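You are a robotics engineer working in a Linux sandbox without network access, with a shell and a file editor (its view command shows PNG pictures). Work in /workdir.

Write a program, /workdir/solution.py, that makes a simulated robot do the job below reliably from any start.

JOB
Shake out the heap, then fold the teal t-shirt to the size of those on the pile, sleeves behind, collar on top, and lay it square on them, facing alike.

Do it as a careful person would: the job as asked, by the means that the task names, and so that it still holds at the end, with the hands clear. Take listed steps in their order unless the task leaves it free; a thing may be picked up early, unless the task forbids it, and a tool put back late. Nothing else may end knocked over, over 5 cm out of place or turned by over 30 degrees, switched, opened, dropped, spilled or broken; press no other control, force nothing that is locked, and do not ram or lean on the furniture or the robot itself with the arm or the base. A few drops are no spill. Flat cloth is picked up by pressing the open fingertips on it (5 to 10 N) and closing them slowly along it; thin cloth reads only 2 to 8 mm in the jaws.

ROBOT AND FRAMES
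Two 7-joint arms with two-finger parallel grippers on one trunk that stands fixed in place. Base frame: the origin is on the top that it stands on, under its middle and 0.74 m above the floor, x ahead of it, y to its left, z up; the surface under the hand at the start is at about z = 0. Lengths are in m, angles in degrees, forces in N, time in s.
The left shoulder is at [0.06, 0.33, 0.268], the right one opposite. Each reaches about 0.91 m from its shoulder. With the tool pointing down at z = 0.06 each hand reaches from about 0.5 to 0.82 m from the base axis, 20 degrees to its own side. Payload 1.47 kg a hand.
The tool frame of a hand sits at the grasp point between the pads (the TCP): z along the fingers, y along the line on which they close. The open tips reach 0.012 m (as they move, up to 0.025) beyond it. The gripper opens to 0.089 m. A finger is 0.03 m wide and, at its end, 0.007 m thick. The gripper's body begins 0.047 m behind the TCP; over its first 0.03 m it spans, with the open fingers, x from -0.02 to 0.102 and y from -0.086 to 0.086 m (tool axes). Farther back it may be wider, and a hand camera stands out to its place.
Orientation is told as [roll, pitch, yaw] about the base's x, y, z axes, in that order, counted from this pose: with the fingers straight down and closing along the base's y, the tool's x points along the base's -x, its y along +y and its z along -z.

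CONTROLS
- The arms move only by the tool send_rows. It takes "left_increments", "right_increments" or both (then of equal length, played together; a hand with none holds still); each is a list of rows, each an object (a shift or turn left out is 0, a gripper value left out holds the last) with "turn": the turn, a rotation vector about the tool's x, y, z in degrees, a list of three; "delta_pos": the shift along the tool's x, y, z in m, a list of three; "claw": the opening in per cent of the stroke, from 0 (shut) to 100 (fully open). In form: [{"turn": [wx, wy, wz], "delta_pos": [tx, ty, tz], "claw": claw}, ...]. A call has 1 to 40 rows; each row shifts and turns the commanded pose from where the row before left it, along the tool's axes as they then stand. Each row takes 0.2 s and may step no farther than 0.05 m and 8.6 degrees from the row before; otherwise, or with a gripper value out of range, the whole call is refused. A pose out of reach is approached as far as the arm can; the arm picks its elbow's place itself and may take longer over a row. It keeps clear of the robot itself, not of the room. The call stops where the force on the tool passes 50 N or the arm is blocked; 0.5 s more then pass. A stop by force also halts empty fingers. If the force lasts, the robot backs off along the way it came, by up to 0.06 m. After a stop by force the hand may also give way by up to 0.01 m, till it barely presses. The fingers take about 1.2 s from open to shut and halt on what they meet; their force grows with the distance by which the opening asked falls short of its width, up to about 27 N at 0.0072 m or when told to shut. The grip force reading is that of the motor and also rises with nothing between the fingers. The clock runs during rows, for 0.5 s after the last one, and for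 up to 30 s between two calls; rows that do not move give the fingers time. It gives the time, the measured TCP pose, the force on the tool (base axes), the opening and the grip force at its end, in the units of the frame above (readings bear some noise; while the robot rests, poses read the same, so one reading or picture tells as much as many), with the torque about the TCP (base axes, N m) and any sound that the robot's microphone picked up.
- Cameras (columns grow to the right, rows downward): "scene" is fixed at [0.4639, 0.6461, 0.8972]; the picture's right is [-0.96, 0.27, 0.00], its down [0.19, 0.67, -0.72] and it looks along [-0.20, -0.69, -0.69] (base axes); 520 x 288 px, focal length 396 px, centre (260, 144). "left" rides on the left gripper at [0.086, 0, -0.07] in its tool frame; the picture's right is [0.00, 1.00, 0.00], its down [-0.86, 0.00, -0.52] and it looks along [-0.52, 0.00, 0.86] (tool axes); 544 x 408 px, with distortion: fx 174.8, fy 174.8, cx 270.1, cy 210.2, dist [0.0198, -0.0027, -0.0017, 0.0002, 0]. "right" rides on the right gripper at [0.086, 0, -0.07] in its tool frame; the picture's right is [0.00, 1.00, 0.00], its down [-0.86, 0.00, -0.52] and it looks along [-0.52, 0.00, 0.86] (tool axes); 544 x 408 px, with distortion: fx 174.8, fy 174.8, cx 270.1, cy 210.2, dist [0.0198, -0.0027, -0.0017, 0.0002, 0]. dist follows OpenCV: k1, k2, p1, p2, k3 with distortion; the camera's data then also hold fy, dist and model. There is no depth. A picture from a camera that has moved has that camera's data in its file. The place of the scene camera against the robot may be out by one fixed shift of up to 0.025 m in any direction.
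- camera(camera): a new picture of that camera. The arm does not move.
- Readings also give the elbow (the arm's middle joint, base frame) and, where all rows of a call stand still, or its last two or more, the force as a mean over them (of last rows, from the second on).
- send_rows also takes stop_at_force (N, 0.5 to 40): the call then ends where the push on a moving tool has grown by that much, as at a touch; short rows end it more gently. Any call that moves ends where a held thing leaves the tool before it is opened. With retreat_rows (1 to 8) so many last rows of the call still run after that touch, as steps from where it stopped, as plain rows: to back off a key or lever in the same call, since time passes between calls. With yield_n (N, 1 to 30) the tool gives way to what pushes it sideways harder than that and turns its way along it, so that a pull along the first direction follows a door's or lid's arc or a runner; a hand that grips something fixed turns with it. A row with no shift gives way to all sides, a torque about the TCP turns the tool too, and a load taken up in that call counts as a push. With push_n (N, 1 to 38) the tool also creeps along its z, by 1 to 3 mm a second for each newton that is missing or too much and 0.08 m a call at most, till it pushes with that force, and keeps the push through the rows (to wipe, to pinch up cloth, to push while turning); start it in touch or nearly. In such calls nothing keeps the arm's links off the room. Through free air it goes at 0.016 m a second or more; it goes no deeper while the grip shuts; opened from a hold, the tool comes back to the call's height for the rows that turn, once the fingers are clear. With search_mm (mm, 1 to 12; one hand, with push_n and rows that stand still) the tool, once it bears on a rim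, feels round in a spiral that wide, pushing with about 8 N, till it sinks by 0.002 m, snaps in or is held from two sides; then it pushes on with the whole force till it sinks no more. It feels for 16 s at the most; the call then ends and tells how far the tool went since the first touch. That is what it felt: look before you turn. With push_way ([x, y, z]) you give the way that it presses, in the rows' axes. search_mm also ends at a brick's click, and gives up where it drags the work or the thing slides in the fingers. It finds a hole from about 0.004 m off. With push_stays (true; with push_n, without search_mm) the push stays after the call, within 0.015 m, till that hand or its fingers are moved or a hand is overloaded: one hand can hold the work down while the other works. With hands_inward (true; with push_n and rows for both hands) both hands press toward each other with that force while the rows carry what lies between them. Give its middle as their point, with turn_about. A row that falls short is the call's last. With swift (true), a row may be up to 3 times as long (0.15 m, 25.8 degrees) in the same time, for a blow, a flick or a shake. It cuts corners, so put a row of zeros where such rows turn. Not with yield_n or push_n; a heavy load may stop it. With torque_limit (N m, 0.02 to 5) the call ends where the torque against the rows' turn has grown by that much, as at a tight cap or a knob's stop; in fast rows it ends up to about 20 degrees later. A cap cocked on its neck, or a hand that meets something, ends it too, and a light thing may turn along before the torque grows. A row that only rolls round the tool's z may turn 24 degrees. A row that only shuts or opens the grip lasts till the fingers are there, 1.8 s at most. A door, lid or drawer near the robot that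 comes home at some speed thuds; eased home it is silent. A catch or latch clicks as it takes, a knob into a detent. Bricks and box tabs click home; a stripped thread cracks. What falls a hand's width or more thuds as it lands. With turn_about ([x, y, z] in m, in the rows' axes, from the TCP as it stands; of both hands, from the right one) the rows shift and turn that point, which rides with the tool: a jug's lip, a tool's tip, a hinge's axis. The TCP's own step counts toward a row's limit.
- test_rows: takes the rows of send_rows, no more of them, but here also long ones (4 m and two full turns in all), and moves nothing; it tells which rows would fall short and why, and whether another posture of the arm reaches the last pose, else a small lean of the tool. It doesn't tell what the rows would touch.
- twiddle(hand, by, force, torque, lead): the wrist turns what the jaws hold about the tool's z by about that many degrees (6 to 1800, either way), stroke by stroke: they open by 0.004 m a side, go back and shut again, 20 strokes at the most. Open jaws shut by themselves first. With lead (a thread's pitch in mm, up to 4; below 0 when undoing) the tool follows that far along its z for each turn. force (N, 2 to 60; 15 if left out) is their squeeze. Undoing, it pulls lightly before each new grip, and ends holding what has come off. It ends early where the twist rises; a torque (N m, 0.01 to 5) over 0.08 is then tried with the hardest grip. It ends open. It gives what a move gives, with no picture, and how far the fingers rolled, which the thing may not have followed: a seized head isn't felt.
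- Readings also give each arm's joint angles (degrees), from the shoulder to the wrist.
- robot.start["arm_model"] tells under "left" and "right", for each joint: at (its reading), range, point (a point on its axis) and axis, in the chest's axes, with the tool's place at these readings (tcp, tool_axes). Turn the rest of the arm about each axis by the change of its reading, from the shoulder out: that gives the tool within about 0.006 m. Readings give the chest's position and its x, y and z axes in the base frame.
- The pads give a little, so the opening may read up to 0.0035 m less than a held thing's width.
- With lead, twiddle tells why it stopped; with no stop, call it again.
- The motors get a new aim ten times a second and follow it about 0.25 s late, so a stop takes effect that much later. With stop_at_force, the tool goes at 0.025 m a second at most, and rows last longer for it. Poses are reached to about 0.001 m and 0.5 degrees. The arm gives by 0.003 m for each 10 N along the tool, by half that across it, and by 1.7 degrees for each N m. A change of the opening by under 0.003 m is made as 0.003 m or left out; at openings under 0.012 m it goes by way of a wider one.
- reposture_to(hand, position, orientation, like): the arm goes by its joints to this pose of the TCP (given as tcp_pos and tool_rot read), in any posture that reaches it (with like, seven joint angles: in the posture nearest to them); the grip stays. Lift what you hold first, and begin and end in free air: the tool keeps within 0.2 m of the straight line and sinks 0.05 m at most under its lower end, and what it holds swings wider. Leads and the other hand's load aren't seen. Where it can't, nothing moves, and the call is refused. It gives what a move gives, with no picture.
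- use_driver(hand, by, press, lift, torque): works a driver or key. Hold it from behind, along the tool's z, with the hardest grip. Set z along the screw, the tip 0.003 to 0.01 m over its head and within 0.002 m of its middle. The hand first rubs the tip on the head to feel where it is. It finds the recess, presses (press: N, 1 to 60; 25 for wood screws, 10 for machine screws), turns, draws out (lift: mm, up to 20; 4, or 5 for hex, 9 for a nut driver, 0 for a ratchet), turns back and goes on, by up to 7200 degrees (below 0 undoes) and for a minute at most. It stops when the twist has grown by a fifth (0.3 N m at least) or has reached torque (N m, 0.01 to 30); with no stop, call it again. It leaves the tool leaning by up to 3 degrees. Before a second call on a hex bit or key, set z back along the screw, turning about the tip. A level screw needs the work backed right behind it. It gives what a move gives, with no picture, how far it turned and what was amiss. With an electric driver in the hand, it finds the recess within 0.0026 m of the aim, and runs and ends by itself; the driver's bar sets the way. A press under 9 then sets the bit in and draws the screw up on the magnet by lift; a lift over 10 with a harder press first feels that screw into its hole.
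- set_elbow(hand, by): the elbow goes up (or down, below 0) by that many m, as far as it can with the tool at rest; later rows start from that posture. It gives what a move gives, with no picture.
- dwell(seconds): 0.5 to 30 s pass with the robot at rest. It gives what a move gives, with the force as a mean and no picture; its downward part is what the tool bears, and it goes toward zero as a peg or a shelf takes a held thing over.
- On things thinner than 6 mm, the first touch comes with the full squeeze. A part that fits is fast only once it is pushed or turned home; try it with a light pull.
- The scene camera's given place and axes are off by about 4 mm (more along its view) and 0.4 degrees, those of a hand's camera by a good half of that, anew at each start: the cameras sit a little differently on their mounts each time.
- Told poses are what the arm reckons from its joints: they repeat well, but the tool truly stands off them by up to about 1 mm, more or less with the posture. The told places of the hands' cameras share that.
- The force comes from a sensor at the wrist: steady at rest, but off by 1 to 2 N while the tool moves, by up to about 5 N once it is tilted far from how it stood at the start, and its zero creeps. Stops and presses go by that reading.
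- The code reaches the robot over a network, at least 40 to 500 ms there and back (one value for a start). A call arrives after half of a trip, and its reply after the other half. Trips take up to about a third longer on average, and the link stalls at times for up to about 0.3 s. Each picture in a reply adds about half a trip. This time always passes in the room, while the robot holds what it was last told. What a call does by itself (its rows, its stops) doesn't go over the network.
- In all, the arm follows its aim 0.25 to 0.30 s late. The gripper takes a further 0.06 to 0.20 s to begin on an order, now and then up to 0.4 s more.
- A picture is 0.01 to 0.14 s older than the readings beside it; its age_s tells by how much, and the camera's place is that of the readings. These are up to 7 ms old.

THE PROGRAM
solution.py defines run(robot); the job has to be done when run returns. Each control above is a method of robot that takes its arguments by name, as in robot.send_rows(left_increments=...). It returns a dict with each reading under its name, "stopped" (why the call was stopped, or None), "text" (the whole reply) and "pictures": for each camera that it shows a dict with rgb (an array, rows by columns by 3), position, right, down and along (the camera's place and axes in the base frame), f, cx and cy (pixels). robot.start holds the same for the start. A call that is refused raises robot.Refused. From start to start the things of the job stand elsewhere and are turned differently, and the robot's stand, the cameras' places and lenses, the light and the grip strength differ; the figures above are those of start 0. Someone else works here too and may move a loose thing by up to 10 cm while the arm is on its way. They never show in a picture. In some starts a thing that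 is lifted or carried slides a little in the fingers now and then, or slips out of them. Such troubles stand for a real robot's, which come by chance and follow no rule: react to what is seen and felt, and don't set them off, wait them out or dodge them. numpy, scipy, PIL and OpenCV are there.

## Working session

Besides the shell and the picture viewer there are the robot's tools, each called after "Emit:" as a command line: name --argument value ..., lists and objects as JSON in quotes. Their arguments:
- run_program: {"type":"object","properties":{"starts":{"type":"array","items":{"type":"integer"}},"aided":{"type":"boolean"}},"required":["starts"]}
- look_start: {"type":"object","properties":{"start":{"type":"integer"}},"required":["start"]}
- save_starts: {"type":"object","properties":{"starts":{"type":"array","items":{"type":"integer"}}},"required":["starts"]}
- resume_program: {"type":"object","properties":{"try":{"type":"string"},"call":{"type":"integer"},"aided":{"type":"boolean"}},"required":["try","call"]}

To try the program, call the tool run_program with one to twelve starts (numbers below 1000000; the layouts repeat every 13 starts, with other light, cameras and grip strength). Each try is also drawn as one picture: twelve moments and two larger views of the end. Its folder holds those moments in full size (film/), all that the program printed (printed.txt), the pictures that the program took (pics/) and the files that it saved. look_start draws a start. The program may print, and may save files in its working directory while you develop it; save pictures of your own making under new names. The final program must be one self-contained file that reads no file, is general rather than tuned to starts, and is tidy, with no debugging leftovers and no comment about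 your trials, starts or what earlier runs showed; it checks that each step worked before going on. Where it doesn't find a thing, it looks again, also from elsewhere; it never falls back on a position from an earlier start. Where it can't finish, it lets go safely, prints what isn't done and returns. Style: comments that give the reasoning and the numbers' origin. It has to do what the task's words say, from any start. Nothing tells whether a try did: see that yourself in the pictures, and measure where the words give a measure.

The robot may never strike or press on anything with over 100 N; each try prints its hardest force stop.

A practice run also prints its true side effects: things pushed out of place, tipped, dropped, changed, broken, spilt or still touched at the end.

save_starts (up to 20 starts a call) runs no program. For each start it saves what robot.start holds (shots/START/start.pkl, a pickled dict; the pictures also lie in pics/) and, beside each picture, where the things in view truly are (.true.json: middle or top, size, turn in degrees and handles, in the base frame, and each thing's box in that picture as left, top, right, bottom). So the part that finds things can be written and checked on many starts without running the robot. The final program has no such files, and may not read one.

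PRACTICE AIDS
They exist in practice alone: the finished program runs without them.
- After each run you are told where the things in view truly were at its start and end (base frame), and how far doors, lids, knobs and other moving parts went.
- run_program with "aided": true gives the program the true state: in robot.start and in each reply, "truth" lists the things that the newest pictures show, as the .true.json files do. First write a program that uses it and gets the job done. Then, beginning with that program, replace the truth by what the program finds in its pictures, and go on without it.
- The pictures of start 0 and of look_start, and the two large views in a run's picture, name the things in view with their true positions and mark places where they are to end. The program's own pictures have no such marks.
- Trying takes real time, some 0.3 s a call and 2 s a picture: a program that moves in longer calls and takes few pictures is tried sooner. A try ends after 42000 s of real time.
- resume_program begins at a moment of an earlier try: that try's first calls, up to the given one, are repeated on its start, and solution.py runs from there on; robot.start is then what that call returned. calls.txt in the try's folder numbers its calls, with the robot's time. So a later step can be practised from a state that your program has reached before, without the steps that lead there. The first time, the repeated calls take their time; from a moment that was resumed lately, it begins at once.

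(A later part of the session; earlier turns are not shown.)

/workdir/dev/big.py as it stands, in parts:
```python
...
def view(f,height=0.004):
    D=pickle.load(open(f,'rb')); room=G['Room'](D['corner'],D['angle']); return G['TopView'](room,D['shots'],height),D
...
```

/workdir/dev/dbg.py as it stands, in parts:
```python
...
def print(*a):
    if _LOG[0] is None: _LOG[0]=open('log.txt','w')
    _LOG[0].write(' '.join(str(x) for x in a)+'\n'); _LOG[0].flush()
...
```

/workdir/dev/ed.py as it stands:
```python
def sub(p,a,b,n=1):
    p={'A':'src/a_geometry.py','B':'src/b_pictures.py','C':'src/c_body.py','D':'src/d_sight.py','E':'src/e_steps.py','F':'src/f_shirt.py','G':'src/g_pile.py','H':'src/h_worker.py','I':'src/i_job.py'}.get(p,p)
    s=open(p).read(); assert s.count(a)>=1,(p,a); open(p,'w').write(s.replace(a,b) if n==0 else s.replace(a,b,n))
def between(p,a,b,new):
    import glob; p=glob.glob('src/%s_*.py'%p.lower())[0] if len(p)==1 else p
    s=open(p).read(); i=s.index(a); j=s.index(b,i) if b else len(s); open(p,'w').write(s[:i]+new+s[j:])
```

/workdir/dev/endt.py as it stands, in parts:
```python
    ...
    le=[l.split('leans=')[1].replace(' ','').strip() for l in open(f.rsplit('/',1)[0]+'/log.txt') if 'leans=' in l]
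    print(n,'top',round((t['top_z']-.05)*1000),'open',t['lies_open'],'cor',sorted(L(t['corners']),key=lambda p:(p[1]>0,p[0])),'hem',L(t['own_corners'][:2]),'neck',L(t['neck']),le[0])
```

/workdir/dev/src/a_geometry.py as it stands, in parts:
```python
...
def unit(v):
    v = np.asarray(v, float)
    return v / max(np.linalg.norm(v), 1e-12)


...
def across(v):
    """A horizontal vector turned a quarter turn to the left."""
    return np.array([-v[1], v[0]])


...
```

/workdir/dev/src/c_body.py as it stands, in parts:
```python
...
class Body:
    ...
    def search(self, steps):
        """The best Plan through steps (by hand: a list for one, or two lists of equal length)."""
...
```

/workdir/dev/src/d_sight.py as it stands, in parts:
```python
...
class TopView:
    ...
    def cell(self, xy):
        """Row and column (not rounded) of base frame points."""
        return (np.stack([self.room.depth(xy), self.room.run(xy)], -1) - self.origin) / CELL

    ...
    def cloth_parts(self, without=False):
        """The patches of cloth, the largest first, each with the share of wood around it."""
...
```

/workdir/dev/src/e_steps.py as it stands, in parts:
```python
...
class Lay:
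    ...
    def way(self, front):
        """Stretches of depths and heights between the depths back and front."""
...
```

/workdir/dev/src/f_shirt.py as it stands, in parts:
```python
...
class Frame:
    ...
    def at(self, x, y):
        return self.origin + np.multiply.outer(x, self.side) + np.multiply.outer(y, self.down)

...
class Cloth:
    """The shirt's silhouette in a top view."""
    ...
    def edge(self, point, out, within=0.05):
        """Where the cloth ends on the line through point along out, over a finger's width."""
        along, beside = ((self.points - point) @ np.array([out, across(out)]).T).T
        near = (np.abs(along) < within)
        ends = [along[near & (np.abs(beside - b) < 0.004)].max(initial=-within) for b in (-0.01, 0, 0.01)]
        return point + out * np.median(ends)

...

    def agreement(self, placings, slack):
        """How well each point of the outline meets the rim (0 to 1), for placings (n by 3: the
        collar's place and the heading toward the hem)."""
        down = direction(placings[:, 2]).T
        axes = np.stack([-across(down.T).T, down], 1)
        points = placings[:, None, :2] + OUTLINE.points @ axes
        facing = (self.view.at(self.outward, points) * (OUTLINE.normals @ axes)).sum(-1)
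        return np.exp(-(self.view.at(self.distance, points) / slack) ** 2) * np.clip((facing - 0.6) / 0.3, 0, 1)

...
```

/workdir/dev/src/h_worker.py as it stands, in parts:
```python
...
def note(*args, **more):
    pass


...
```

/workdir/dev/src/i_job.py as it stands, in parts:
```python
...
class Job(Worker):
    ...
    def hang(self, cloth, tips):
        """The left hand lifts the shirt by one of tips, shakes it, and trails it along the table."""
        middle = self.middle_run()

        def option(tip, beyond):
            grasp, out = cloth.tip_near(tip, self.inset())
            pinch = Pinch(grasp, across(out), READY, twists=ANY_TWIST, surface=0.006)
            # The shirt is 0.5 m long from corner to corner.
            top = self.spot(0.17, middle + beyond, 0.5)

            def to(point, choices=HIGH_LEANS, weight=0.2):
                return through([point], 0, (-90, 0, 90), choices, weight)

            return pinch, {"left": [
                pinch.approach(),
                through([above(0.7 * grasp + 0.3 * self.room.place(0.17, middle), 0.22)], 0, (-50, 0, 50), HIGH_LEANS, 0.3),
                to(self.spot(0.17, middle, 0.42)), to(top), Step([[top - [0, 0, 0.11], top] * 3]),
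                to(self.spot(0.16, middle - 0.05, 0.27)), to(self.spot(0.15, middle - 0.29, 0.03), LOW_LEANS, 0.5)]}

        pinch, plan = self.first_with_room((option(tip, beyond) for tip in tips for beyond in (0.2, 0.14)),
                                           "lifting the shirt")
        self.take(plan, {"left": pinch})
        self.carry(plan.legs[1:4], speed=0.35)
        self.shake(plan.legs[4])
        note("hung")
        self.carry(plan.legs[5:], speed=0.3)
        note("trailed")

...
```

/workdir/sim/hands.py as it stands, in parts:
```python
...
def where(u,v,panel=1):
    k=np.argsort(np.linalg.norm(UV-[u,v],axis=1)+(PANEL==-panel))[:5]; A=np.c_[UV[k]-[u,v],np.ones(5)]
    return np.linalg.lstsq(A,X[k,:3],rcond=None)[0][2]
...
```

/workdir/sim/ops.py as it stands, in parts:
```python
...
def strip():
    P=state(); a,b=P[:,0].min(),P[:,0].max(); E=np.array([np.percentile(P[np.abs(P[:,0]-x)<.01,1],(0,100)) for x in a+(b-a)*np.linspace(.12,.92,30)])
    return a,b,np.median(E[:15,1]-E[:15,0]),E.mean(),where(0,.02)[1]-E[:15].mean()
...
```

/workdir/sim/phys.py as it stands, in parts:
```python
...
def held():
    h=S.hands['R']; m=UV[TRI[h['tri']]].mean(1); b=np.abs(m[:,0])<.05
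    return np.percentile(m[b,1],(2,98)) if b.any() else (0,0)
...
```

```bash
cd /workdir/dev; cat src/b_pictures.py; cat vs.py; cat lib0.py | head -20; cat build.sh ed.py
```

```text
# ---------------------------------------------------------------- pictures

def project(picture, points):
    """Pixel columns and rows of points (base frame), and which of them lie in the picture."""
    rel = (points - picture["position"]).astype(np.float32)
    axes = np.array([picture["right"], picture["down"], picture["along"]], np.float32)
    x, y, z = np.moveaxis(rel @ axes.T, -1, 0)
    ahead = z > 0.02
    x, y = x / np.maximum(z, 0.02), y / np.maximum(z, 0.02)
    # Far outside the picture the distortion polynomial would fold back, so r2 is capped.
    r2 = np.minimum(x * x + y * y, 5)
    if picture.get("dist") is not None:
        k1, k2, p1, p2, k3 = (float(k) for k in picture["dist"])
        scale = 1 + r2 * (k1 + r2 * (k2 + r2 * k3))
        x, y = (x * scale + 2 * p1 * x * y + p2 * (r2 + 2 * x * x),
                y * scale + 2 * p2 * x * y + p1 * (r2 + 2 * y * y))
    u = picture["f"] * x + picture["cx"]
    v = picture.get("fy", picture["f"]) * y + picture["cy"]
    rows, cols = picture["rgb"].shape[:2]
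    return u, v, ahead & (u >= 0) & (u <= cols - 1) & (v >= 0) & (v <= rows - 1)


def own_gripper(picture, wide_open=False):
    """The pixels of a hand camera's picture that its own gripper covers, generously."""
    mask = np.zeros(picture["rgb"].shape[:2], np.uint8)
    # Outline of the right half, in focal lengths from the picture's centre.
    fingers = ([[0, 0.66], [0.44, 0.66], [0.32, 0.38], [0.36, 0.11], [0.56, 0.11], [0.84, 0.50]] if wide_open
               else [[0, 0.04], [0.31, 0.04], [0.62, 0.50]])
    half = np.array(fingers + [[1.7, 1.0], [1.7, 1.5], [0, 1.5]])
    for side in (1, -1):
        outline = half * [side, 1] * picture["f"] + [picture["cx"], picture["cy"]]
        cv2.fillPoly(mask, [outline.astype(np.int32)], 1)
    return mask > 0


def sample(picture, image, points, hidden=None):
    """The values of image (same size as the picture) at points, and where they are valid."""
    u, v, seen = project(picture, points)
    u, v = u.astype(np.float32), v.astype(np.float32)
    if hidden is not None:
        seen &= cv2.remap(hidden.astype(np.uint8), u, v, cv2.INTER_NEAREST) == 0
    return cv2.remap(image, u, v, cv2.INTER_LINEAR), seen


def find_room(pictures):
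    """The table's place from hand cameras' pictures: the dark joint between top and wall gives
    its back edge, and the steps in brightness at its two ends give the rest."""
    views = []
    for p in pictures:
        grey = cv2.GaussianBlur(p["rgb"].astype(np.float32).mean(2), (0, 0), 1.0)
        views.append((p, np.log(grey + 5), own_gripper(p, True) | (saturation(p["rgb"]) > 0.3)))

    def levels(angle, aheads, lefts):
        a, b = np.meshgrid(aheads, lefts, indexing="ij")
        xy = a[..., None] * direction(angle) + b[..., None] * across(direction(angle))
        points = np.dstack([xy, np.zeros_like(a)])
        return [sample(p, grey, points, hidden) for p, grey, hidden in views]

    def joint(angle, aheads):
        total, count = 0, 0
        for grey, seen in levels(angle, aheads, np.arange(-0.9, 0.9, 0.02)):
            ridge = np.minimum(grey[:-10], grey[10:]) - grey[5:-5]
            ok = seen[:-10] & seen[10:] & seen[5:-5]
            total, count = total + (np.clip(ridge, 0, 0.3) * ok).sum(1), count + ok.sum(1)
        score = total / (count + 10)
        return score.max(), angle, aheads[5 + score.argmax()]

    aheads = np.arange(0.3, 0.8, 0.004)
    _, angle, _ = max(joint(a, aheads) for a in np.arange(-25, 25.1, 1.5))
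    strength, angle, back = max(joint(a, aheads) for a in angle + np.arange(-1, 1.01, 0.25))
    if strength < 0.03:
        raise Failure("the table's back edge was not found")

    lefts = np.arange(-1.3, 1.3, 0.005)
    steps = np.zeros(len(lefts))
    for grey, seen in levels(angle, back - np.arange(0.02, 0.32, 0.01), lefts):
        ok = seen[:, 4:] & seen[:, :-4]
        step = (np.minimum(np.abs(grey[:, 4:] - grey[:, :-4]), 0.15) * ok).sum(0) / (ok.sum(0) + 5)
        steps[2:-2] = np.maximum(steps[2:-2], step)
    span = int(round(Room.LENGTH / 0.005))
    both = ndimage.gaussian_filter1d(steps[span:] + steps[:-span], 1.5)
    # Both arms stand on the table, 0.33 m to either side.
    both[(lefts[span:] < 0.3) | (lefts[:-span] > -0.3)] = 0
    end = lefts[span + both.argmax()]
    return Room(back * direction(angle) + end * across(direction(angle)), angle)


def saturation(rgb):
    rgb = cv2.blur(rgb, (3, 3)).astype(np.float32)
    return (rgb.max(2) - rgb.min(2)) / (rgb.max(2) + 10)
"""vs.py NNN tag [starts]: prints the last view file after each line with tag (before the next plan/match/measure)"""
import sys,glob,re
def views(run,tag,before=False):
    L=open(run+'/log.txt').read().split('\n'); out=[]; prev=None
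    for i,l in enumerate(L):
        if l.strip().startswith('view'): prev=l.split('-> ')[1]
        if re.search(tag,l):
            v=None
            for m in L[i+1:]:
                m=m.strip()
                if m.startswith('view'): v=m.split('-> ')[1]
                elif v and m.startswith(('match','measure','length','plan')): break
            if v: out+=[run+'/'+x+'.png' for x in ([prev,v] if before else [v])]
    return out
if __name__=='__main__':
    runs=sorted(glob.glob('/workdir/runs/%s*'%sys.argv[1]),key=lambda f:int(f.split('start')[1]))
    print(' '.join(f for r in runs for f in views(r,sys.argv[2],len(sys.argv)>3)))
import time, pickle
import numpy as np, cv2
from scipy.spatial.transform import Rotation as Rot
R0=np.diag([-1.,1.,-1.])
def rpy(r,p,y): return Rot.from_euler('xyz',[r,p,y],degrees=True).as_matrix()@R0
def to_rpy(R): return Rot.from_matrix(R@R0).as_euler('xyz',degrees=True)
def frame(z,x):
    z=np.array(z,float); z/=np.linalg.norm(z); x=np.array(x,float); x=x-z*(x@z); x/=np.linalg.norm(x)
    return np.stack([x,np.cross(z,x),z],1)
class Bot:
    def __init__(s,robot):
        s.r=robot; s.last=robot.start; s.n=0; s.t0=time.time()
    def pos(s,h): return np.array(s.last[h+'_tcp_pos'])
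    def rot(s,h): return rpy(*s.last[h+'_tool_rot'])
    def note(s,tag,r):
        s.last={**s.last,**r}; s.n+=1
        print(f"[{s.n}] {tag} t={r.get('clock')} real={time.time()-s.t0:.0f} stop={r.get('stopped')} pics={list(r.get('pictures',{}))}")
        for h in ('left','right'):
            if h+'_tcp_pos' in r: print('    ',h,r[h+'_tcp_pos'],r[h+'_tool_rot'],'F',r[h+'_wrist_force'],'gap',r[h+'_finger_gap'],'q',r[h+'_joint angles'])
        for t in r.get('truth',[]) or []:
#!/bin/bash
# build.sh exp.py : sources + debug + experiment -> solution.py
cd /workdir/dev; cat src/*.py dbg.py "$@" > ../solution.py
def sub(p,a,b,n=1):
    p={'A':'src/a_geometry.py','B':'src/b_pictures.py','C':'src/c_body.py','D':'src/d_sight.py','E':'src/e_steps.py','F':'src/f_shirt.py','G':'src/g_pile.py','H':'src/h_worker.py','I':'src/i_job.py'}.get(p,p)
    s=open(p).read(); assert s.count(a)>=1,(p,a); open(p,'w').write(s.replace(a,b) if n==0 else s.replace(a,b,n))
def between(p,a,b,new):
    import glob; p=glob.glob('src/%s_*.py'%p.lower())[0] if len(p)==1 else p
    s=open(p).read(); i=s.index(a); j=s.index(b,i) if b else len(s); open(p,'w').write(s[:i]+new+s[j:])
```

```bash
cd /workdir/dev; sed -n 1,75p src/d_sight.py; cat big.py | head -30; ls ../runs | cut -c1-3 | uniq -c | tail -8
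```

```text
# ---------------------------------------------------------------- seeing the table from above

CELL = 0.002                                # the size of a cell of the top view, about one pixel
CAMERA_PLACE = np.array([0.086, 0, -0.095])  # a hand camera from the fingertips, and its axes
CAMERA_AXES = np.array([[0, 1, 0], [-0.856, 0, -0.517], [-0.517, 0, 0.856]])


def tealness(rgb):
    """Green over red: about 0.7 on the shirts, in light and shade, and under 0.2 on all else."""
    rgb = cv2.GaussianBlur(rgb, (0, 0), 0.7).astype(np.float32)
    return (rgb[..., 1] - rgb[..., 0]) / (rgb[..., 1] + 8)


def warmth(rgb):
    """Red over blue: about 0.8 on the print, 0.45 on the wooden board, near 0 on the table."""
    rgb = cv2.GaussianBlur(rgb, (0, 0), 0.7).astype(np.float32)
    return (rgb[..., 0] - rgb[..., 2]) / (rgb[..., 0] + 8)


def covered_by_arms(picture, balls, radii):
    mask = np.zeros(picture["rgb"].shape[:2], np.uint8)
    ring = np.stack([np.cos(np.arange(12) * np.pi / 6), np.sin(np.arange(12) * np.pi / 6)], 1)
    for centre, radius in zip(balls, radii):
        ray = centre - picture["position"]
        if ray @ picture["along"] < 0.2 * np.linalg.norm(ray):
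            continue
        side = unit(np.cross(ray, picture["down"]))
        u, v, _ = project(picture, centre + radius * ring @ [side, unit(np.cross(ray, side))])
        outline = np.clip(np.stack([u, v], 1), -2000, 2000).astype(np.int32)
        cv2.fillPoly(mask, [cv2.convexHull(outline)], 1)
    return mask > 0


class TopView:
    """Pictures laid onto a level plane. Rows run away from the wall, columns to the right."""

    def __init__(self, room, shots, height=0.004):
        self.room = room
        self.shots = shots
        self.origin = np.array([-0.03, -0.08])     # depth and run of the first cell
        depth, run = np.meshgrid(np.arange(-0.03, room.DEPTH + 0.06, CELL),
                                 np.arange(-0.08, room.LENGTH + 0.02, CELL), indexing="ij")
        self.xy = room.place(depth[..., None], run[..., None])
        points = np.dstack([self.xy, np.full(depth.shape, height)])
        self.rgb = np.zeros(depth.shape + (3,), np.uint8)
        self.teal = np.zeros(depth.shape, np.float32)
        self.warm = np.zeros(depth.shape, np.float32)
        self.least_teal = np.full(depth.shape, 9, np.float32)
        best = np.zeros(depth.shape)
        for picture, hidden in shots:
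            rgb, seen = sample(picture, picture["rgb"], points, hidden)
            teal, warm = tealness(rgb), warmth(rgb)
            # Each cell is taken from the picture that looks down on it most steeply.
            rays = picture["position"] - points
            steep = seen * rays[..., 2] / np.linalg.norm(rays, axis=2)
            use = steep > best
            best = np.maximum(best, steep)
            self.rgb[use], self.teal[use], self.warm[use] = rgb[use], teal[use], warm[use]
            # The print counts as cloth, and so does the blurred line around it.
            printed = ndimage.binary_dilation(ndimage.binary_erosion(warm > 0.62), iterations=4)
            self.least_teal[seen] = np.minimum(self.least_teal, np.maximum(teal, printed))[seen]
        self.seen = best > 0
        self.least_teal[~self.seen] = 0

    def cell(self, xy):
        """Row and column (not rounded) of base frame points."""
        return (np.stack([self.room.depth(xy), self.room.run(xy)], -1) - self.origin) / CELL

    def at(self, image, xy):
        rc = np.rint(self.cell(xy)).astype(int)
        return image[np.clip(rc[..., 0], 0, image.shape[0] - 1), np.clip(rc[..., 1], 0, image.shape[1] - 1)]

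    def cloth_parts(self, without=False):
import fake,pickle,sys,numpy as np,cv2
from PIL import Image
G=fake.load()
def view(f,height=0.004):
    D=pickle.load(open(f,'rb')); room=G['Room'](D['corner'],D['angle']); return G['TopView'](room,D['shots'],height),D
if __name__=='__main__':
    a=sys.argv[1:]; cols=2; px=.0008; size=(.44,.58); z=.003
    while a[0].startswith('-'):
        if a[0]=='-c': cols=int(a[1])
        if a[0]=='-p': px=float(a[1])
        if a[0]=='-s': size=eval(a[1])
        if a[0]=='-z': z=float(a[1])
        a=a[2:]
    ims=[]
    for f in a:
        f=f.replace('/workdir/runs/','').replace('../runs/','').replace('.png','').replace('.pkl','')
        v,D=view('../runs/'+f+'.pkl',z); room=v.room
        parts=v.cloth_parts(); want=[m for m,w in parts if (w>0.2)==(z>0.03)] or [m for m,w in parts]
        xy=v.xy[want[0]] if want else v.xy[100:101,200]; cd,cr=[(q.min()+q.max())/2 for q in (room.depth(xy),room.run(xy))]
        d,r=np.meshgrid(cd+px*(np.arange(int(size[0]/px))-size[0]/px/2),cr+px*(np.arange(int(size[1]/px))-size[1]/px/2),indexing='ij'); P=np.dstack([room.place(d[...,None],r[...,None]),np.full(d.shape,z)])
        im=np.zeros(d.shape+(3,),np.uint8); best=np.zeros(d.shape)
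        for p,h in D['shots']:
            rgb,seen=G['sample'](p,p['rgb'],P,h); ray=p['position']-P; s=seen*ray[...,2]/np.linalg.norm(ray,axis=2); im[s>best]=rgb[s>best]; best=np.maximum(best,s)
        t=G['tealness'](im)>.4; gain=170/max(60,np.median(im[...,1][t])) if t.any() else 1.5
        im=np.clip(im*gain,0,255).astype(np.uint8)
        for x in np.arange(0,size[1],.05): cv2.line(im,(int(x/px),0),(int(x/px),6),(255,0,0))
        cv2.putText(im,f.replace('_start','/').replace('_view',''),(3,im.shape[0]-4),0,.4,(200,0,0),1)
        ims.append(im)
    while len(ims)%cols: ims.append(ims[0]*0)
    Image.fromarray(np.vstack([np.hstack(ims[i:i+cols]) for i in range(0,len(ims),cols)])).save('m.png')
      1 008
     12 009
     12 010
     12 011
      1 012
     12 013
     12 014
     12 015
```

```bash
cd /workdir/dev; cat > hem.py <<'E'
import glob,re,pickle,numpy as np,cv2,sys
from big import *
globals().update(G)
def rejected():
    out=[]
    for f in sorted(glob.glob('../runs/01[0345]*/log.txt')+glob.glob('../runs/011*/log.txt')):
        L=[l.strip() for l in open(f)]; v=None
        for i,l in enumerate(L):
            if l.startswith('view'): v=l.split('-> ')[1]
            if l.startswith('match'):
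                m=re.search(r'A(0\.\d+)',l)
                nxt=next((x for x in L[i+1:] if x.startswith('plan')),'')
                if m and float(m[1])>.042 and 'lifting the' in nxt: out.append(f[:-7]+v+'.pkl')
    return out
def load(f):
    v,D=view(f); return Cloth(v,[m for m,w in v.cloth_parts() if w<.2][0]),D
def tile(c,f,marks=(),text=''):
    v=c.view; im=np.clip(v.rgb*(165/np.median(v.rgb[c.mask][:,1])),0,255).astype(np.uint8); pt=lambda m:tuple(int(round(x)) for x in v.cell(np.asarray(m)[:2])[::-1])
    for k,m in marks: cv2.putText(im,k,np.add(pt(m),(-3,3)),0,.35,(255,255,0) if k.islower() else (255,0,0),1)
    x=max(0,pt(c.centre)[0]-135); im=im[15:200,x:x+270].copy(); cv2.putText(im,f[9:].replace('_start','/')[:-9]+' '+text,(2,180),0,.35,(200,0,0),1); return im
def sheet(ims,cols=7):
    while len(ims)%cols: ims.append(ims[0]*0)
    Image.fromarray(np.vstack([np.hstack(ims[i:i+cols]) for i in range(0,len(ims),cols)])).save('m.png')
if __name__=='__main__':
    F=rejected(); print(len(F)); ims=[]
    for f in F:
        c,D=load(f); t=D['truth']; ims.append(tile(c,f,zip('hhssn',t['own_corners']+[t['neck']]),str(len(ims))))
    sheet(ims)
E
time python3 hem.py
```

```text
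81
real	0m8.856s
user	0m7.991s
sys	0m0.678s
```

View /workdir/dev/m.png

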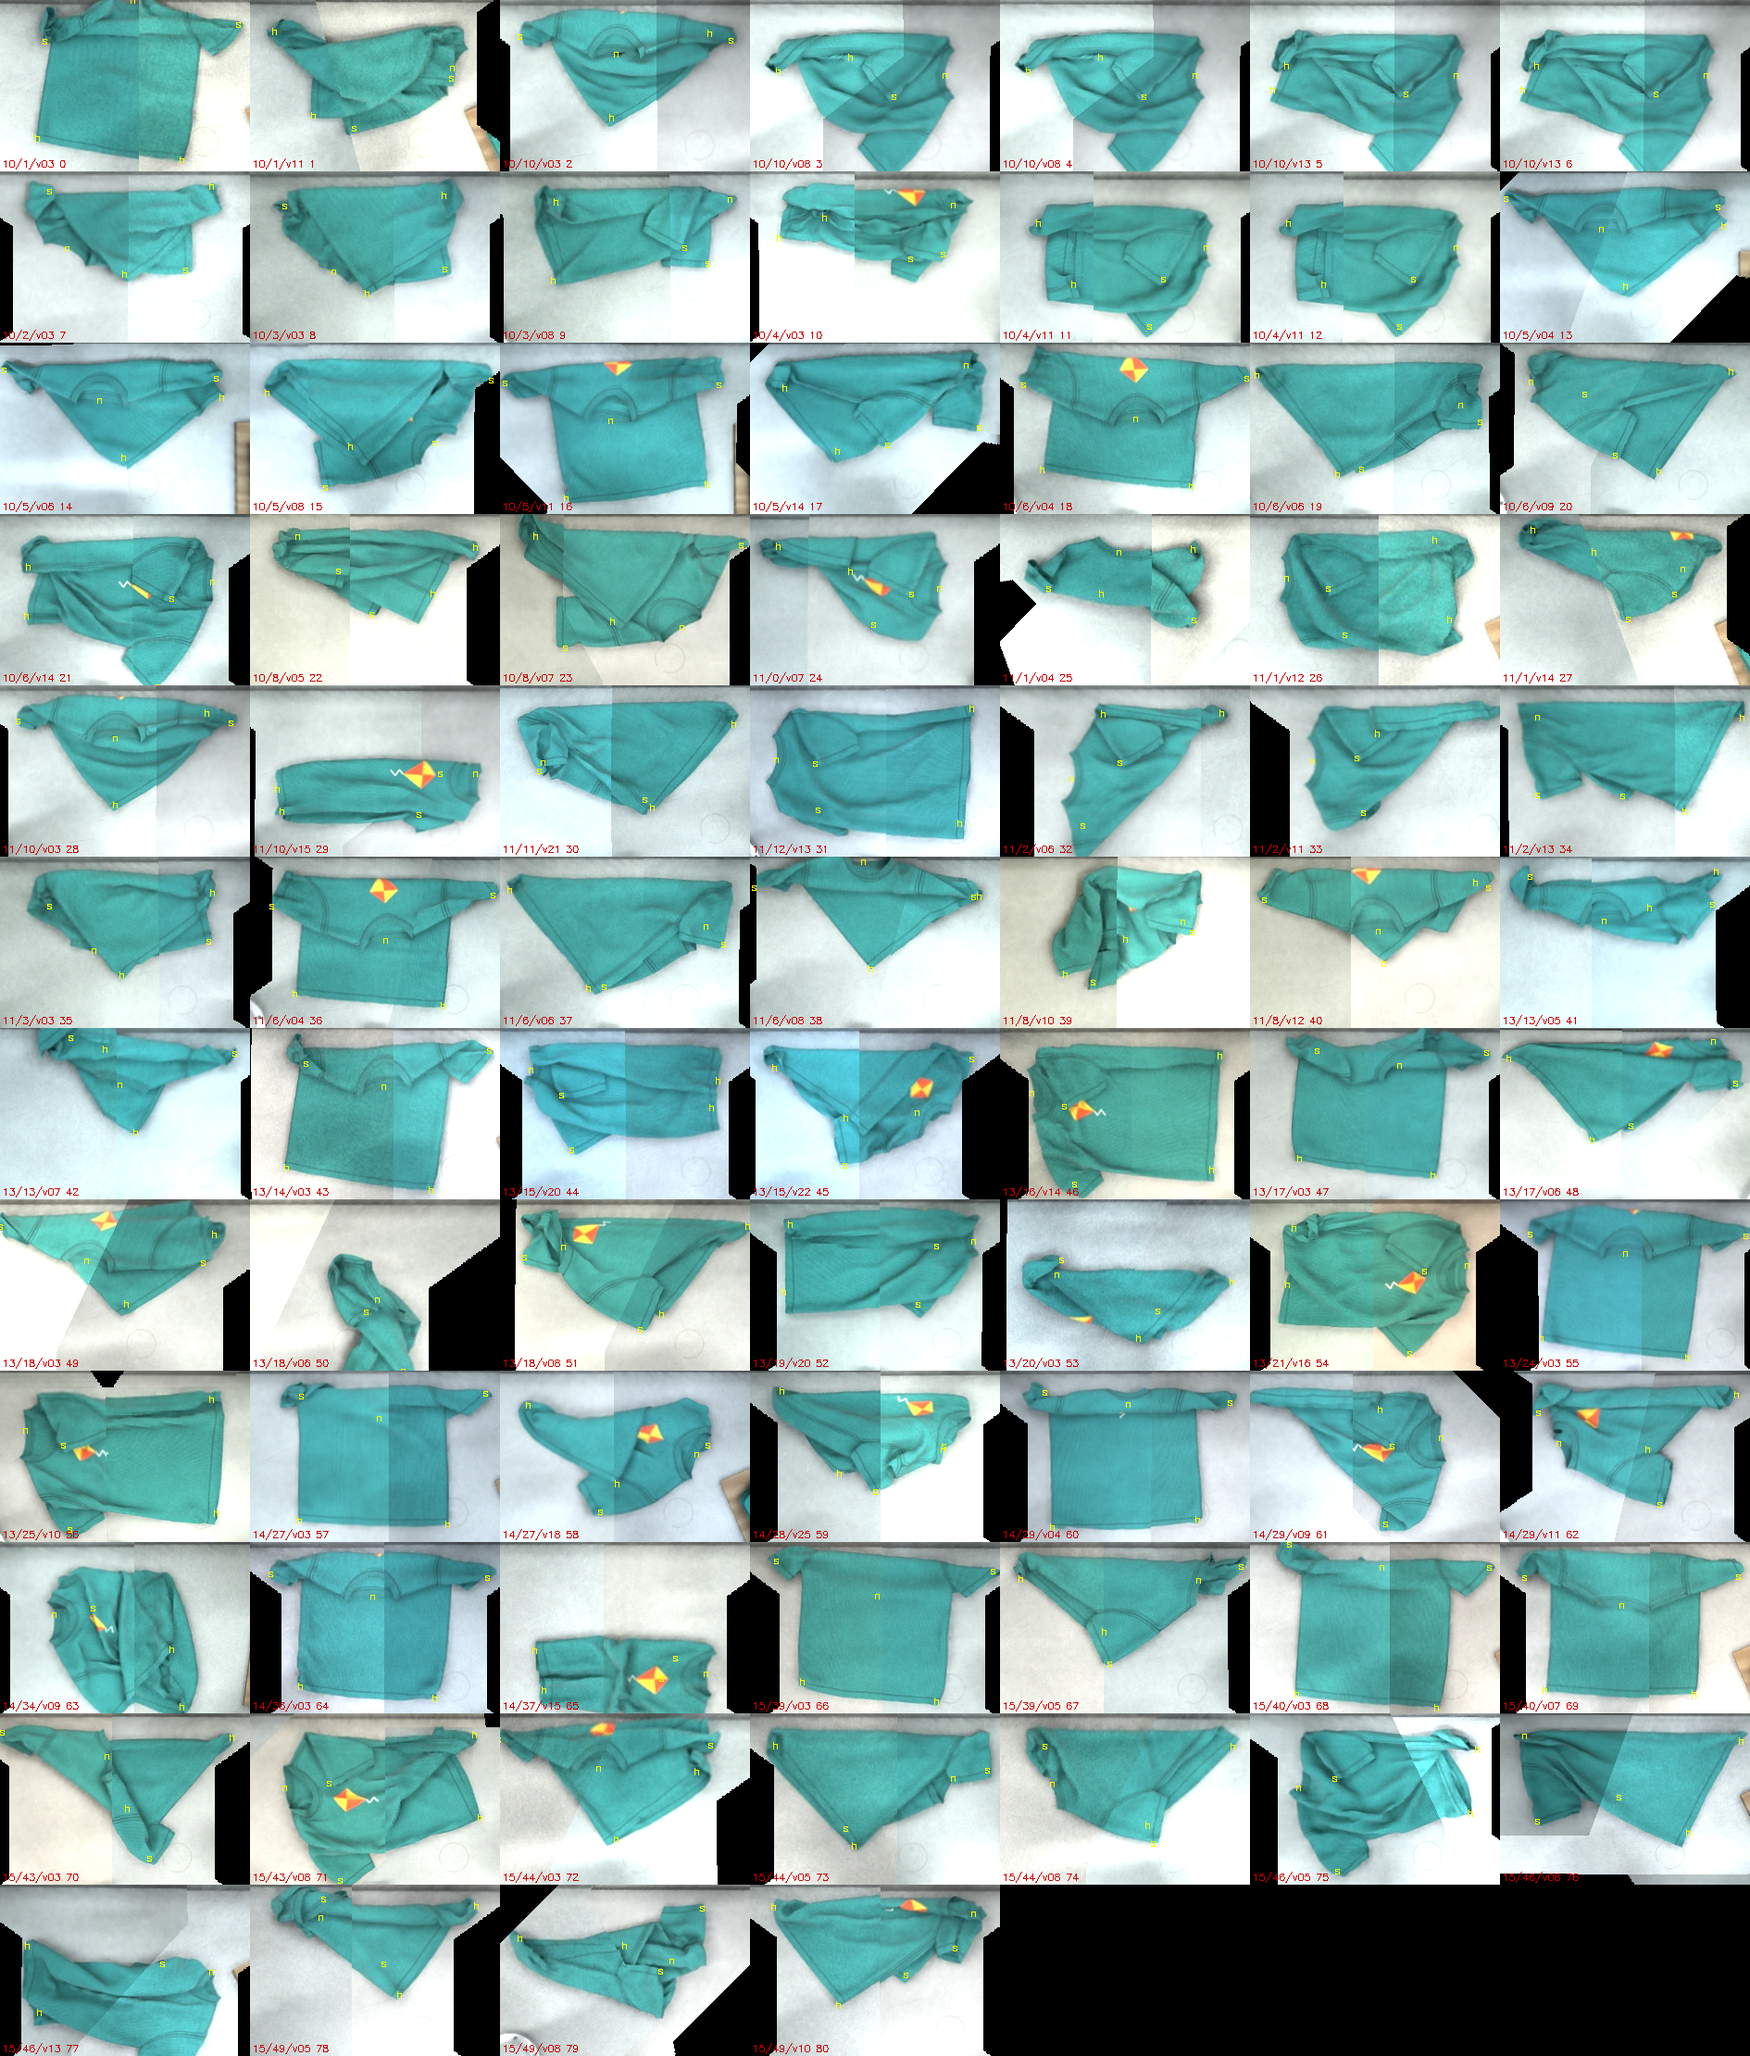

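```bash
cd /workdir/dev
cat > hem2.py <<'E'
from hem import *
F=rejected()
for k in (0,19,37,43,48,57,60,66,68,73,76,78,80):
    c,D=load(F[k]); h=np.array(D['truth']['own_corners'])[:2,:2]; v=c.view
    a=unit(h[1]-h[0]); n=across(a); n*=np.sign(n@(h.mean(0)-c.centre))
    p,q=(c.edge(h[0]+s*(h[1]-h[0]),n,.04) for s in(.25,.75)); a=unit(q-p); n=across(a)*np.sign(across(a)@n)
    light=np.log(v.rgb[...,1]+np.float32(5)); P=np.linspace(p,q,30)[:,None]-np.arange(.002,.03,.002)[:,None]*n
    r,cc=np.moveaxis(v.cell(P).astype(np.float32),-1,0); L=cv2.remap(light,cc,r,cv2.INTER_LINEAR)
    print(k,np.round(100*(L.mean(0)-L.mean(0)[-2])).astype(int),np.linalg.norm(h[1]-h[0]).round(2))
E
python3 hem2.py
```

```text
0 [-2 -4 -6 -7 -7 -7 -5 -2 -1 -1 -1 -1  0  1] 0.32
19 [-1  0  1  2  3  2  1  0  0 -1 -1 -1  0  1] 0.28
37 [-4 -2 -1  0  0 -1 -4 -5 -5 -5 -3 -1  0  1] 0.27
43 [ 4  4  3  0 -7 -9 -4  1  1  1  1  0  0  0] 0.32
48 [ -4  -3  -2  -2  -3  -6 -11 -12  -6  -2  -1   0   0   0] 0.25
57 [ 0  0 -1 -5 -9 -8 -3 -1  0  0  0  0  0  0] 0.32
60 [ 1 -5 -8 -4 -1  1  1  0  0  0  0  0  0  0] 0.32
66 [  1   1   1  -3 -12 -13  -4  -1  -1  -1   0   0   0   0] 0.29
68 [ 1  2  0 -4 -8 -9 -4 -1  0  0  0  0  0  0] 0.3
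73 [ -2  -2  -3  -5  -9 -10  -5   0   3   3   3   1   0  -1] 0.28
76 [  0  -2  -5 -10 -10  -3   0   0   0   0   0   0   0   0] 0.23
78 [-3 -3 -1  0  1  2  3  2 -2 -8 -6 -1  0 -1] 0.25
80 [  0   2   3   2  -3 -11  -8  -1   1   1   1   0   0   0] 0.25
```

```bash
cd /workdir/dev; python3 - <<'E'
from ed import *
sub('F','''    def agreement(self, placings, slack):''','''    def hem(self):
        """The ends of the hem, if most of it lies open to view; else None.

        It is a straight stretch of the rim with stitches, a tenth darker, about 0.011 m within."""
        rim = self.view.xy[self.rim][::4]
        ends = rim[np.argwhere(np.triu(np.abs(np.linalg.norm(rim[:, None] - rim, axis=2) - 0.26) < 0.065))]
        lines = np.linspace(ends[:, 0], ends[:, 1], 30, axis=1)
        lines = lines[np.abs(self.view.at(self.distance, lines)).max(1) < 0.014]
        if not len(lines):
            return None
        out = self.view.at(self.outward, lines)
        edge = lines - out * self.view.at(self.distance, lines)[..., None]
        stitched = (np.max([self.view.darker(edge - within * out, out) for within in (0.008, 0.011, 0.014, 0.017)], 0) > 0.04).mean(1)
        best = np.argmax((stitched - 0.3) * np.linalg.norm(lines[:, 0] - lines[:, -1], axis=1))
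        note("hem", stitched=stitched[best])
        return lines[best, [0, -1]] if stitched[best] > 0.75 else None

    def agreement(self, placings, slack):''')
sub('D','''    def cloth_parts(''','''    def darker(self, xy, way):
        """By what share the cloth at xy (n by m by 2) is darker than 0.005 m to either side along way."""
        light = np.log(self.rgb[..., 1] + np.float32(5))
        before, on, after = (cv2.remap(light, self.cell(xy + off * way)[..., ::-1].astype(np.float32), None, cv2.INTER_LINEAR)
                             for off in (-0.005, 0, 0.005))
        return (before + after) / 2 - on

    def cloth_parts(''')
E
cat > hem3.py <<'E'
from hem import *
F=rejected(); ims=[]; last={}
G['note']=lambda t,**k:last.update(k)
for k,f in enumerate(F):
    last.clear(); c,D=load(f); h=np.array(D['truth']['own_corners'])[:2,:2]; e=c.hem()
    s=last.get('stitched',0)
    if e is not None:
        err=min(np.linalg.norm(e-h,axis=1),np.linalg.norm(e-h[::-1],axis=1),key=sum); print(k,'%.2f L%.2f'%(s,np.linalg.norm(e[0]-e[1])),(err*100).round().astype(int),end=' | ')
        ims.append(tile(c,f,list(zip('hh',h))+list(zip('XX',e)),str(k)))
    elif s>.5: print('(%d %.2f)'%(k,s),end=' ')
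sheet(ims)
E
python3 hem3.py
```

```text
0 0.93 L0.30 [1 1] | 2 1.00 L0.22 [8 2] | 13 1.00 L0.25 [1 2] | 14 1.00 L0.25 [0 2] | 16 0.97 L0.23 [1 7] | (17 0.53) 18 1.00 L0.31 [1 1] | (19 0.70) 22 0.87 L0.20 [2 6] | (23 0.57) (26 0.70) (27 0.57) 28 0.80 L0.32 [6 1] | 29 0.93 L0.25 [ 2 27] | (30 0.63) 31 1.00 L0.28 [1 3] | 32 0.90 L0.25 [2 1] | 34 1.00 L0.25 [2 1] | (35 0.63) 36 1.00 L0.31 [1 0] | (37 0.63) 38 0.93 L0.27 [1 1] | (41 0.73) 43 1.00 L0.31 [0 0] | 45 0.77 L0.23 [4 4] | 46 1.00 L0.26 [1 1] | 47 1.00 L0.29 [0 0] | 48 1.00 L0.27 [2 1] | 49 1.00 L0.20 [8 2] | (50 0.73) 51 0.90 L0.31 [31 10] | 52 1.00 L0.20 [1 5] | (54 0.63) 55 1.00 L0.28 [2 2] | (56 0.67) 57 1.00 L0.31 [1 0] | 60 0.90 L0.27 [1 3] | 61 0.97 L0.32 [7 9] | 64 0.97 L0.28 [1 0] | (65 0.53) 66 1.00 L0.29 [1 0] | 67 0.97 L0.29 [3 7] | 68 1.00 L0.30 [0 1] | 69 1.00 L0.31 [1 1] | (70 0.57) 71 0.80 L0.27 [ 1 34] | 72 0.90 L0.25 [3 2] | (73 0.67) (74 0.53) 75 0.93 L0.20 [ 7 30] | 76 1.00 L0.26 [0 4] | (79 0.53) 80 0.93 L0.24 [1 1] | 
```

View /workdir/dev/m.png

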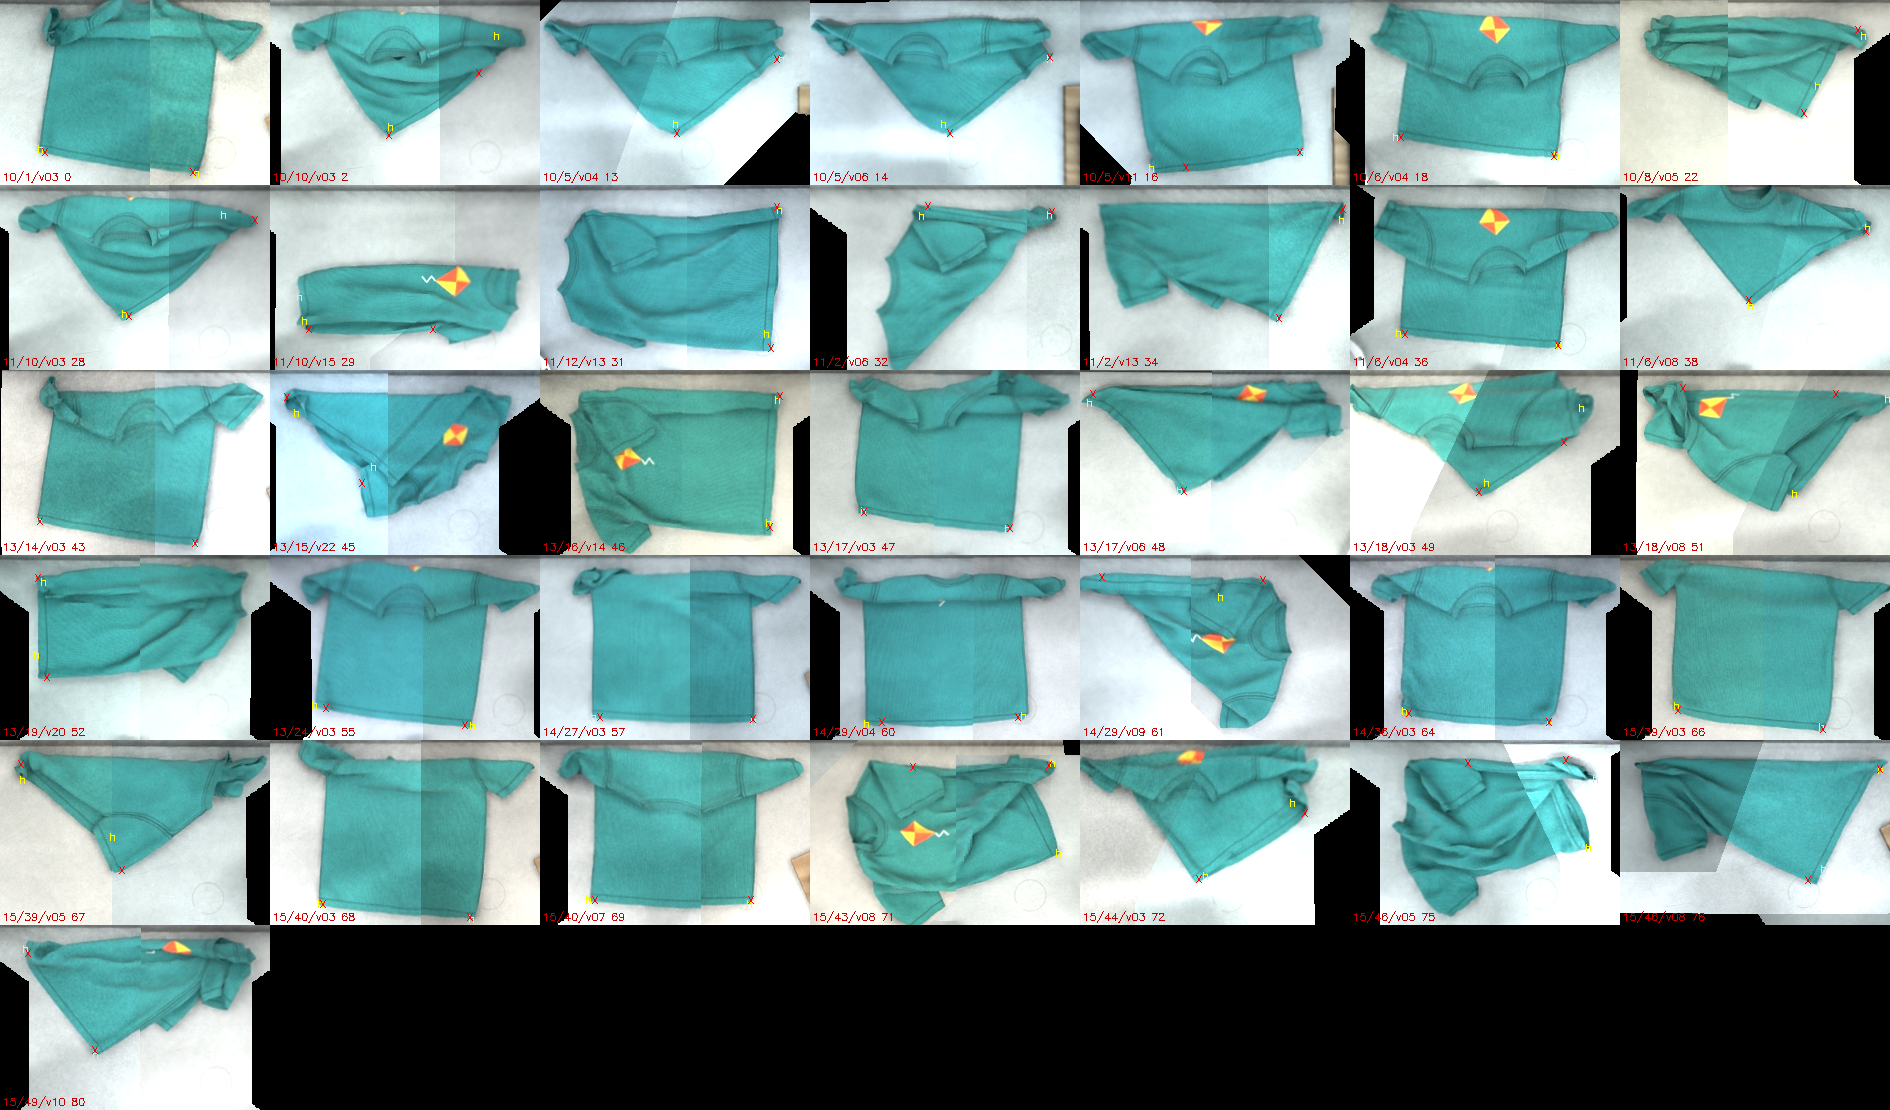

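```bash
cd /workdir/dev; python3 - <<'E'
from ed import *
between('F','''        lines = lines[np.abs(self.view.at(self.distance, lines))''','''    def agreement''','''        # The edge toward the wall is the fold by which the shirt was held.
        lines = lines[(np.abs(self.view.at(self.distance, lines)).max(1) < 0.016)
                      & (self.view.at(self.outward, lines).mean(1) @ self.view.room.ahead < 0.7)]
        if not len(lines):
            return None
        out = self.view.at(self.outward, lines)
        edge = lines - out * self.view.at(self.distance, lines)[..., None]
        dark = np.max([self.view.darker(edge - within * out, out) for within in np.arange(0.008, 0.024, 0.003)], 0)
        stitched = (dark > 0.035).mean(1)
        best = np.argmax((stitched - 0.3) * np.linalg.norm(lines[:, 0] - lines[:, -1], axis=1))
        note("hem", stitched=stitched[best])
        return lines[best, [0, -1]] if stitched[best] > 0.78 else None

''')
E
python3 hem3.py
```

```text
0 0.97 L0.30 [1 1] | (1 0.77) 2 1.00 L0.22 [8 2] | (5 0.57) (6 0.57) (7 0.67) (8 0.77) (9 0.70) (10 0.70) (11 0.63) (12 0.63) 13 1.00 L0.26 [1 2] | 14 1.00 L0.25 [0 2] | (15 0.77) 16 0.87 L0.28 [1 2] | 18 1.00 L0.31 [1 1] | 19 0.93 L0.29 [49  4] | 20 0.93 L0.26 [1 0] | (21 0.67) 22 0.83 L0.25 [43 12] | (23 0.73) (24 0.63) (26 0.77) (27 0.63) 28 0.90 L0.30 [6 1] | 29 0.90 L0.32 [ 4 37] | 30 0.93 L0.29 [1 2] | 31 1.00 L0.28 [1 3] | 32 0.83 L0.25 [2 1] | (33 0.67) 34 1.00 L0.26 [3 1] | (35 0.77) 36 1.00 L0.31 [1 0] | 37 1.00 L0.30 [2 2] | 38 1.00 L0.27 [1 1] | (39 0.63) (41 0.70) 43 1.00 L0.31 [0 0] | 45 0.97 L0.23 [4 4] | 46 1.00 L0.26 [1 1] | 47 1.00 L0.29 [0 0] | 48 1.00 L0.27 [1 1] | 49 0.87 L0.27 [2 2] | 50 0.90 L0.21 [29 14] | 51 0.97 L0.32 [0 6] | 52 1.00 L0.20 [1 5] | (53 0.63) (54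 0.77) 55 1.00 L0.29 [2 1] | 56 1.00 L0.27 [1 1] | 57 1.00 L0.32 [0 0] | 58 0.93 L0.20 [3 6] | 59 0.90 L0.20 [39  9] | 60 0.90 L0.30 [1 1] | (61 0.77) (62 0.70) 64 0.97 L0.28 [1 0] | (65 0.77) 66 1.00 L0.30 [1 1] | 67 1.00 L0.30 [4 7] | 68 1.00 L0.30 [0 1] | 69 1.00 L0.31 [1 1] | 71 0.90 L0.24 [ 1 34] | 72 1.00 L0.25 [3 2] | 73 0.87 L0.29 [47  5] | 74 1.00 L0.29 [2 3] | (75 0.53) 76 1.00 L0.26 [0 4] | (77 0.53) 78 1.00 L0.25 [1 2] | (79 0.57) 80 1.00 L0.25 [1 1] | 
```

```bash
cd /workdir/dev; cat > hem4.py <<'E'
from hem import *
F=rejected(); R=[]
W=np.arange(.002,.032,.001)
for k,f in enumerate(F):
    c,D=load(f); v=c.view; h=np.array(D['truth']['own_corners'])[:2,:2]
    rim=v.xy[c.rim][::4]; ends=rim[np.argwhere(np.triu(np.abs(np.linalg.norm(rim[:,None]-rim,axis=2)-.26)<.065))]
    L=np.linspace(ends[:,0],ends[:,1],30,axis=1); dev=np.abs(v.at(c.distance,L)).max(1); ok=(dev<.018)&(v.at(c.outward,L).mean(1)@v.room.ahead<.7); L=L[ok]
    if not len(L): continue
    out=v.at(c.outward,L); e=L-out*v.at(c.distance,L)[...,None]; light=np.log(v.rgb[...,1]+np.float32(5))
    P=np.array([cv2.remap(light,v.cell(e-w*out)[...,::-1].astype(np.float32),None,cv2.INTER_LINEAR) for w in W])
    E=L[:,[0,-1]]; err=np.minimum(np.linalg.norm(E-h,axis=2).max(1),np.linalg.norm(E-h[::-1],axis=2).max(1))
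    R.append((k,P,np.linalg.norm(E[:,0]-E[:,1],axis=1),err,dev[ok]))
def ev(sym,lo,hi,thr,dv,far=1,sm=1):
    o=[]
    for k,P,ln,err,dev in R:
        P=ndimage.uniform_filter1d(P,sm,axis=2); d=(np.minimum(P[:-10],P[10:]) if sym else (P[:-10]+P[10:])/2)-P[5:-5]; w=W[5:-5]; m=(w>lo)&(w<hi)
        s=((d>thr)*np.where(w>.0165,far,1)[:,None,None])[m].max(0).mean(1)*(dev<dv); b=np.argmax((s-.3)*ln); o.append((s[b],err[b]<.06,err[b]>.1,k))
    o=np.array(o); return ' '.join('%.2f:%d/%d'%(t,o[o[:,0]>t,1].sum(),o[o[:,0]>t,2].sum()) for t in(.55,.65,.75,.85))
for a in [(0,.007,.018,.04,.014),(0,.007,.024,.035,.016),(1,.007,.024,.03,.016),(1,.007,.024,.04,.016),(1,.007,.021,.035,.014),(1,.007,.024,.03,.014,.7),(1,.007,.024,.03,.012,.7),(1,.007,.024,.03,.014,.7,3),(1,.007,.024,.04,.014,.8,3),(0,.007,.024,.05,.014,.8,3),(1,.007,.024,.03,.012,1,5)]: print(a,ev(*a))
E
python3 hem4.py
```

```text
(0, 0.007, 0.018, 0.04, 0.014) 0.55:27/13 0.65:26/6 0.75:24/3 0.85:23/2
(0, 0.007, 0.024, 0.035, 0.016) 0.55:34/33 0.65:34/24 0.75:34/17 0.85:32/7
(1, 0.007, 0.024, 0.03, 0.016) 0.55:34/19 0.65:34/10 0.75:33/6 0.85:31/3
(1, 0.007, 0.024, 0.04, 0.016) 0.55:35/9 0.65:35/6 0.75:34/2 0.85:32/1
(1, 0.007, 0.021, 0.035, 0.014) 0.55:33/8 0.65:33/5 0.75:33/3 0.85:27/1
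(1, 0.007, 0.024, 0.03, 0.014, 0.7) 0.55:32/8 0.65:32/4 0.75:31/2 0.85:25/1
(1, 0.007, 0.024, 0.03, 0.012, 0.7) 0.55:32/8 0.65:32/4 0.75:31/2 0.85:25/1
(1, 0.007, 0.024, 0.03, 0.014, 0.7, 3) 0.55:31/7 0.65:31/5 0.75:29/2 0.85:24/1
(1, 0.007, 0.024, 0.04, 0.014, 0.8, 3) 0.55:30/4 0.65:30/2 0.75:27/2 0.85:26/1
(0, 0.007, 0.024, 0.05, 0.014, 0.8, 3) 0.55:31/6 0.65:31/4 0.75:31/1 0.85:27/1
(1, 0.007, 0.024, 0.03, 0.012, 1, 5) 0.55:30/7 0.65:30/6 0.75:30/3 0.85:29/3
```

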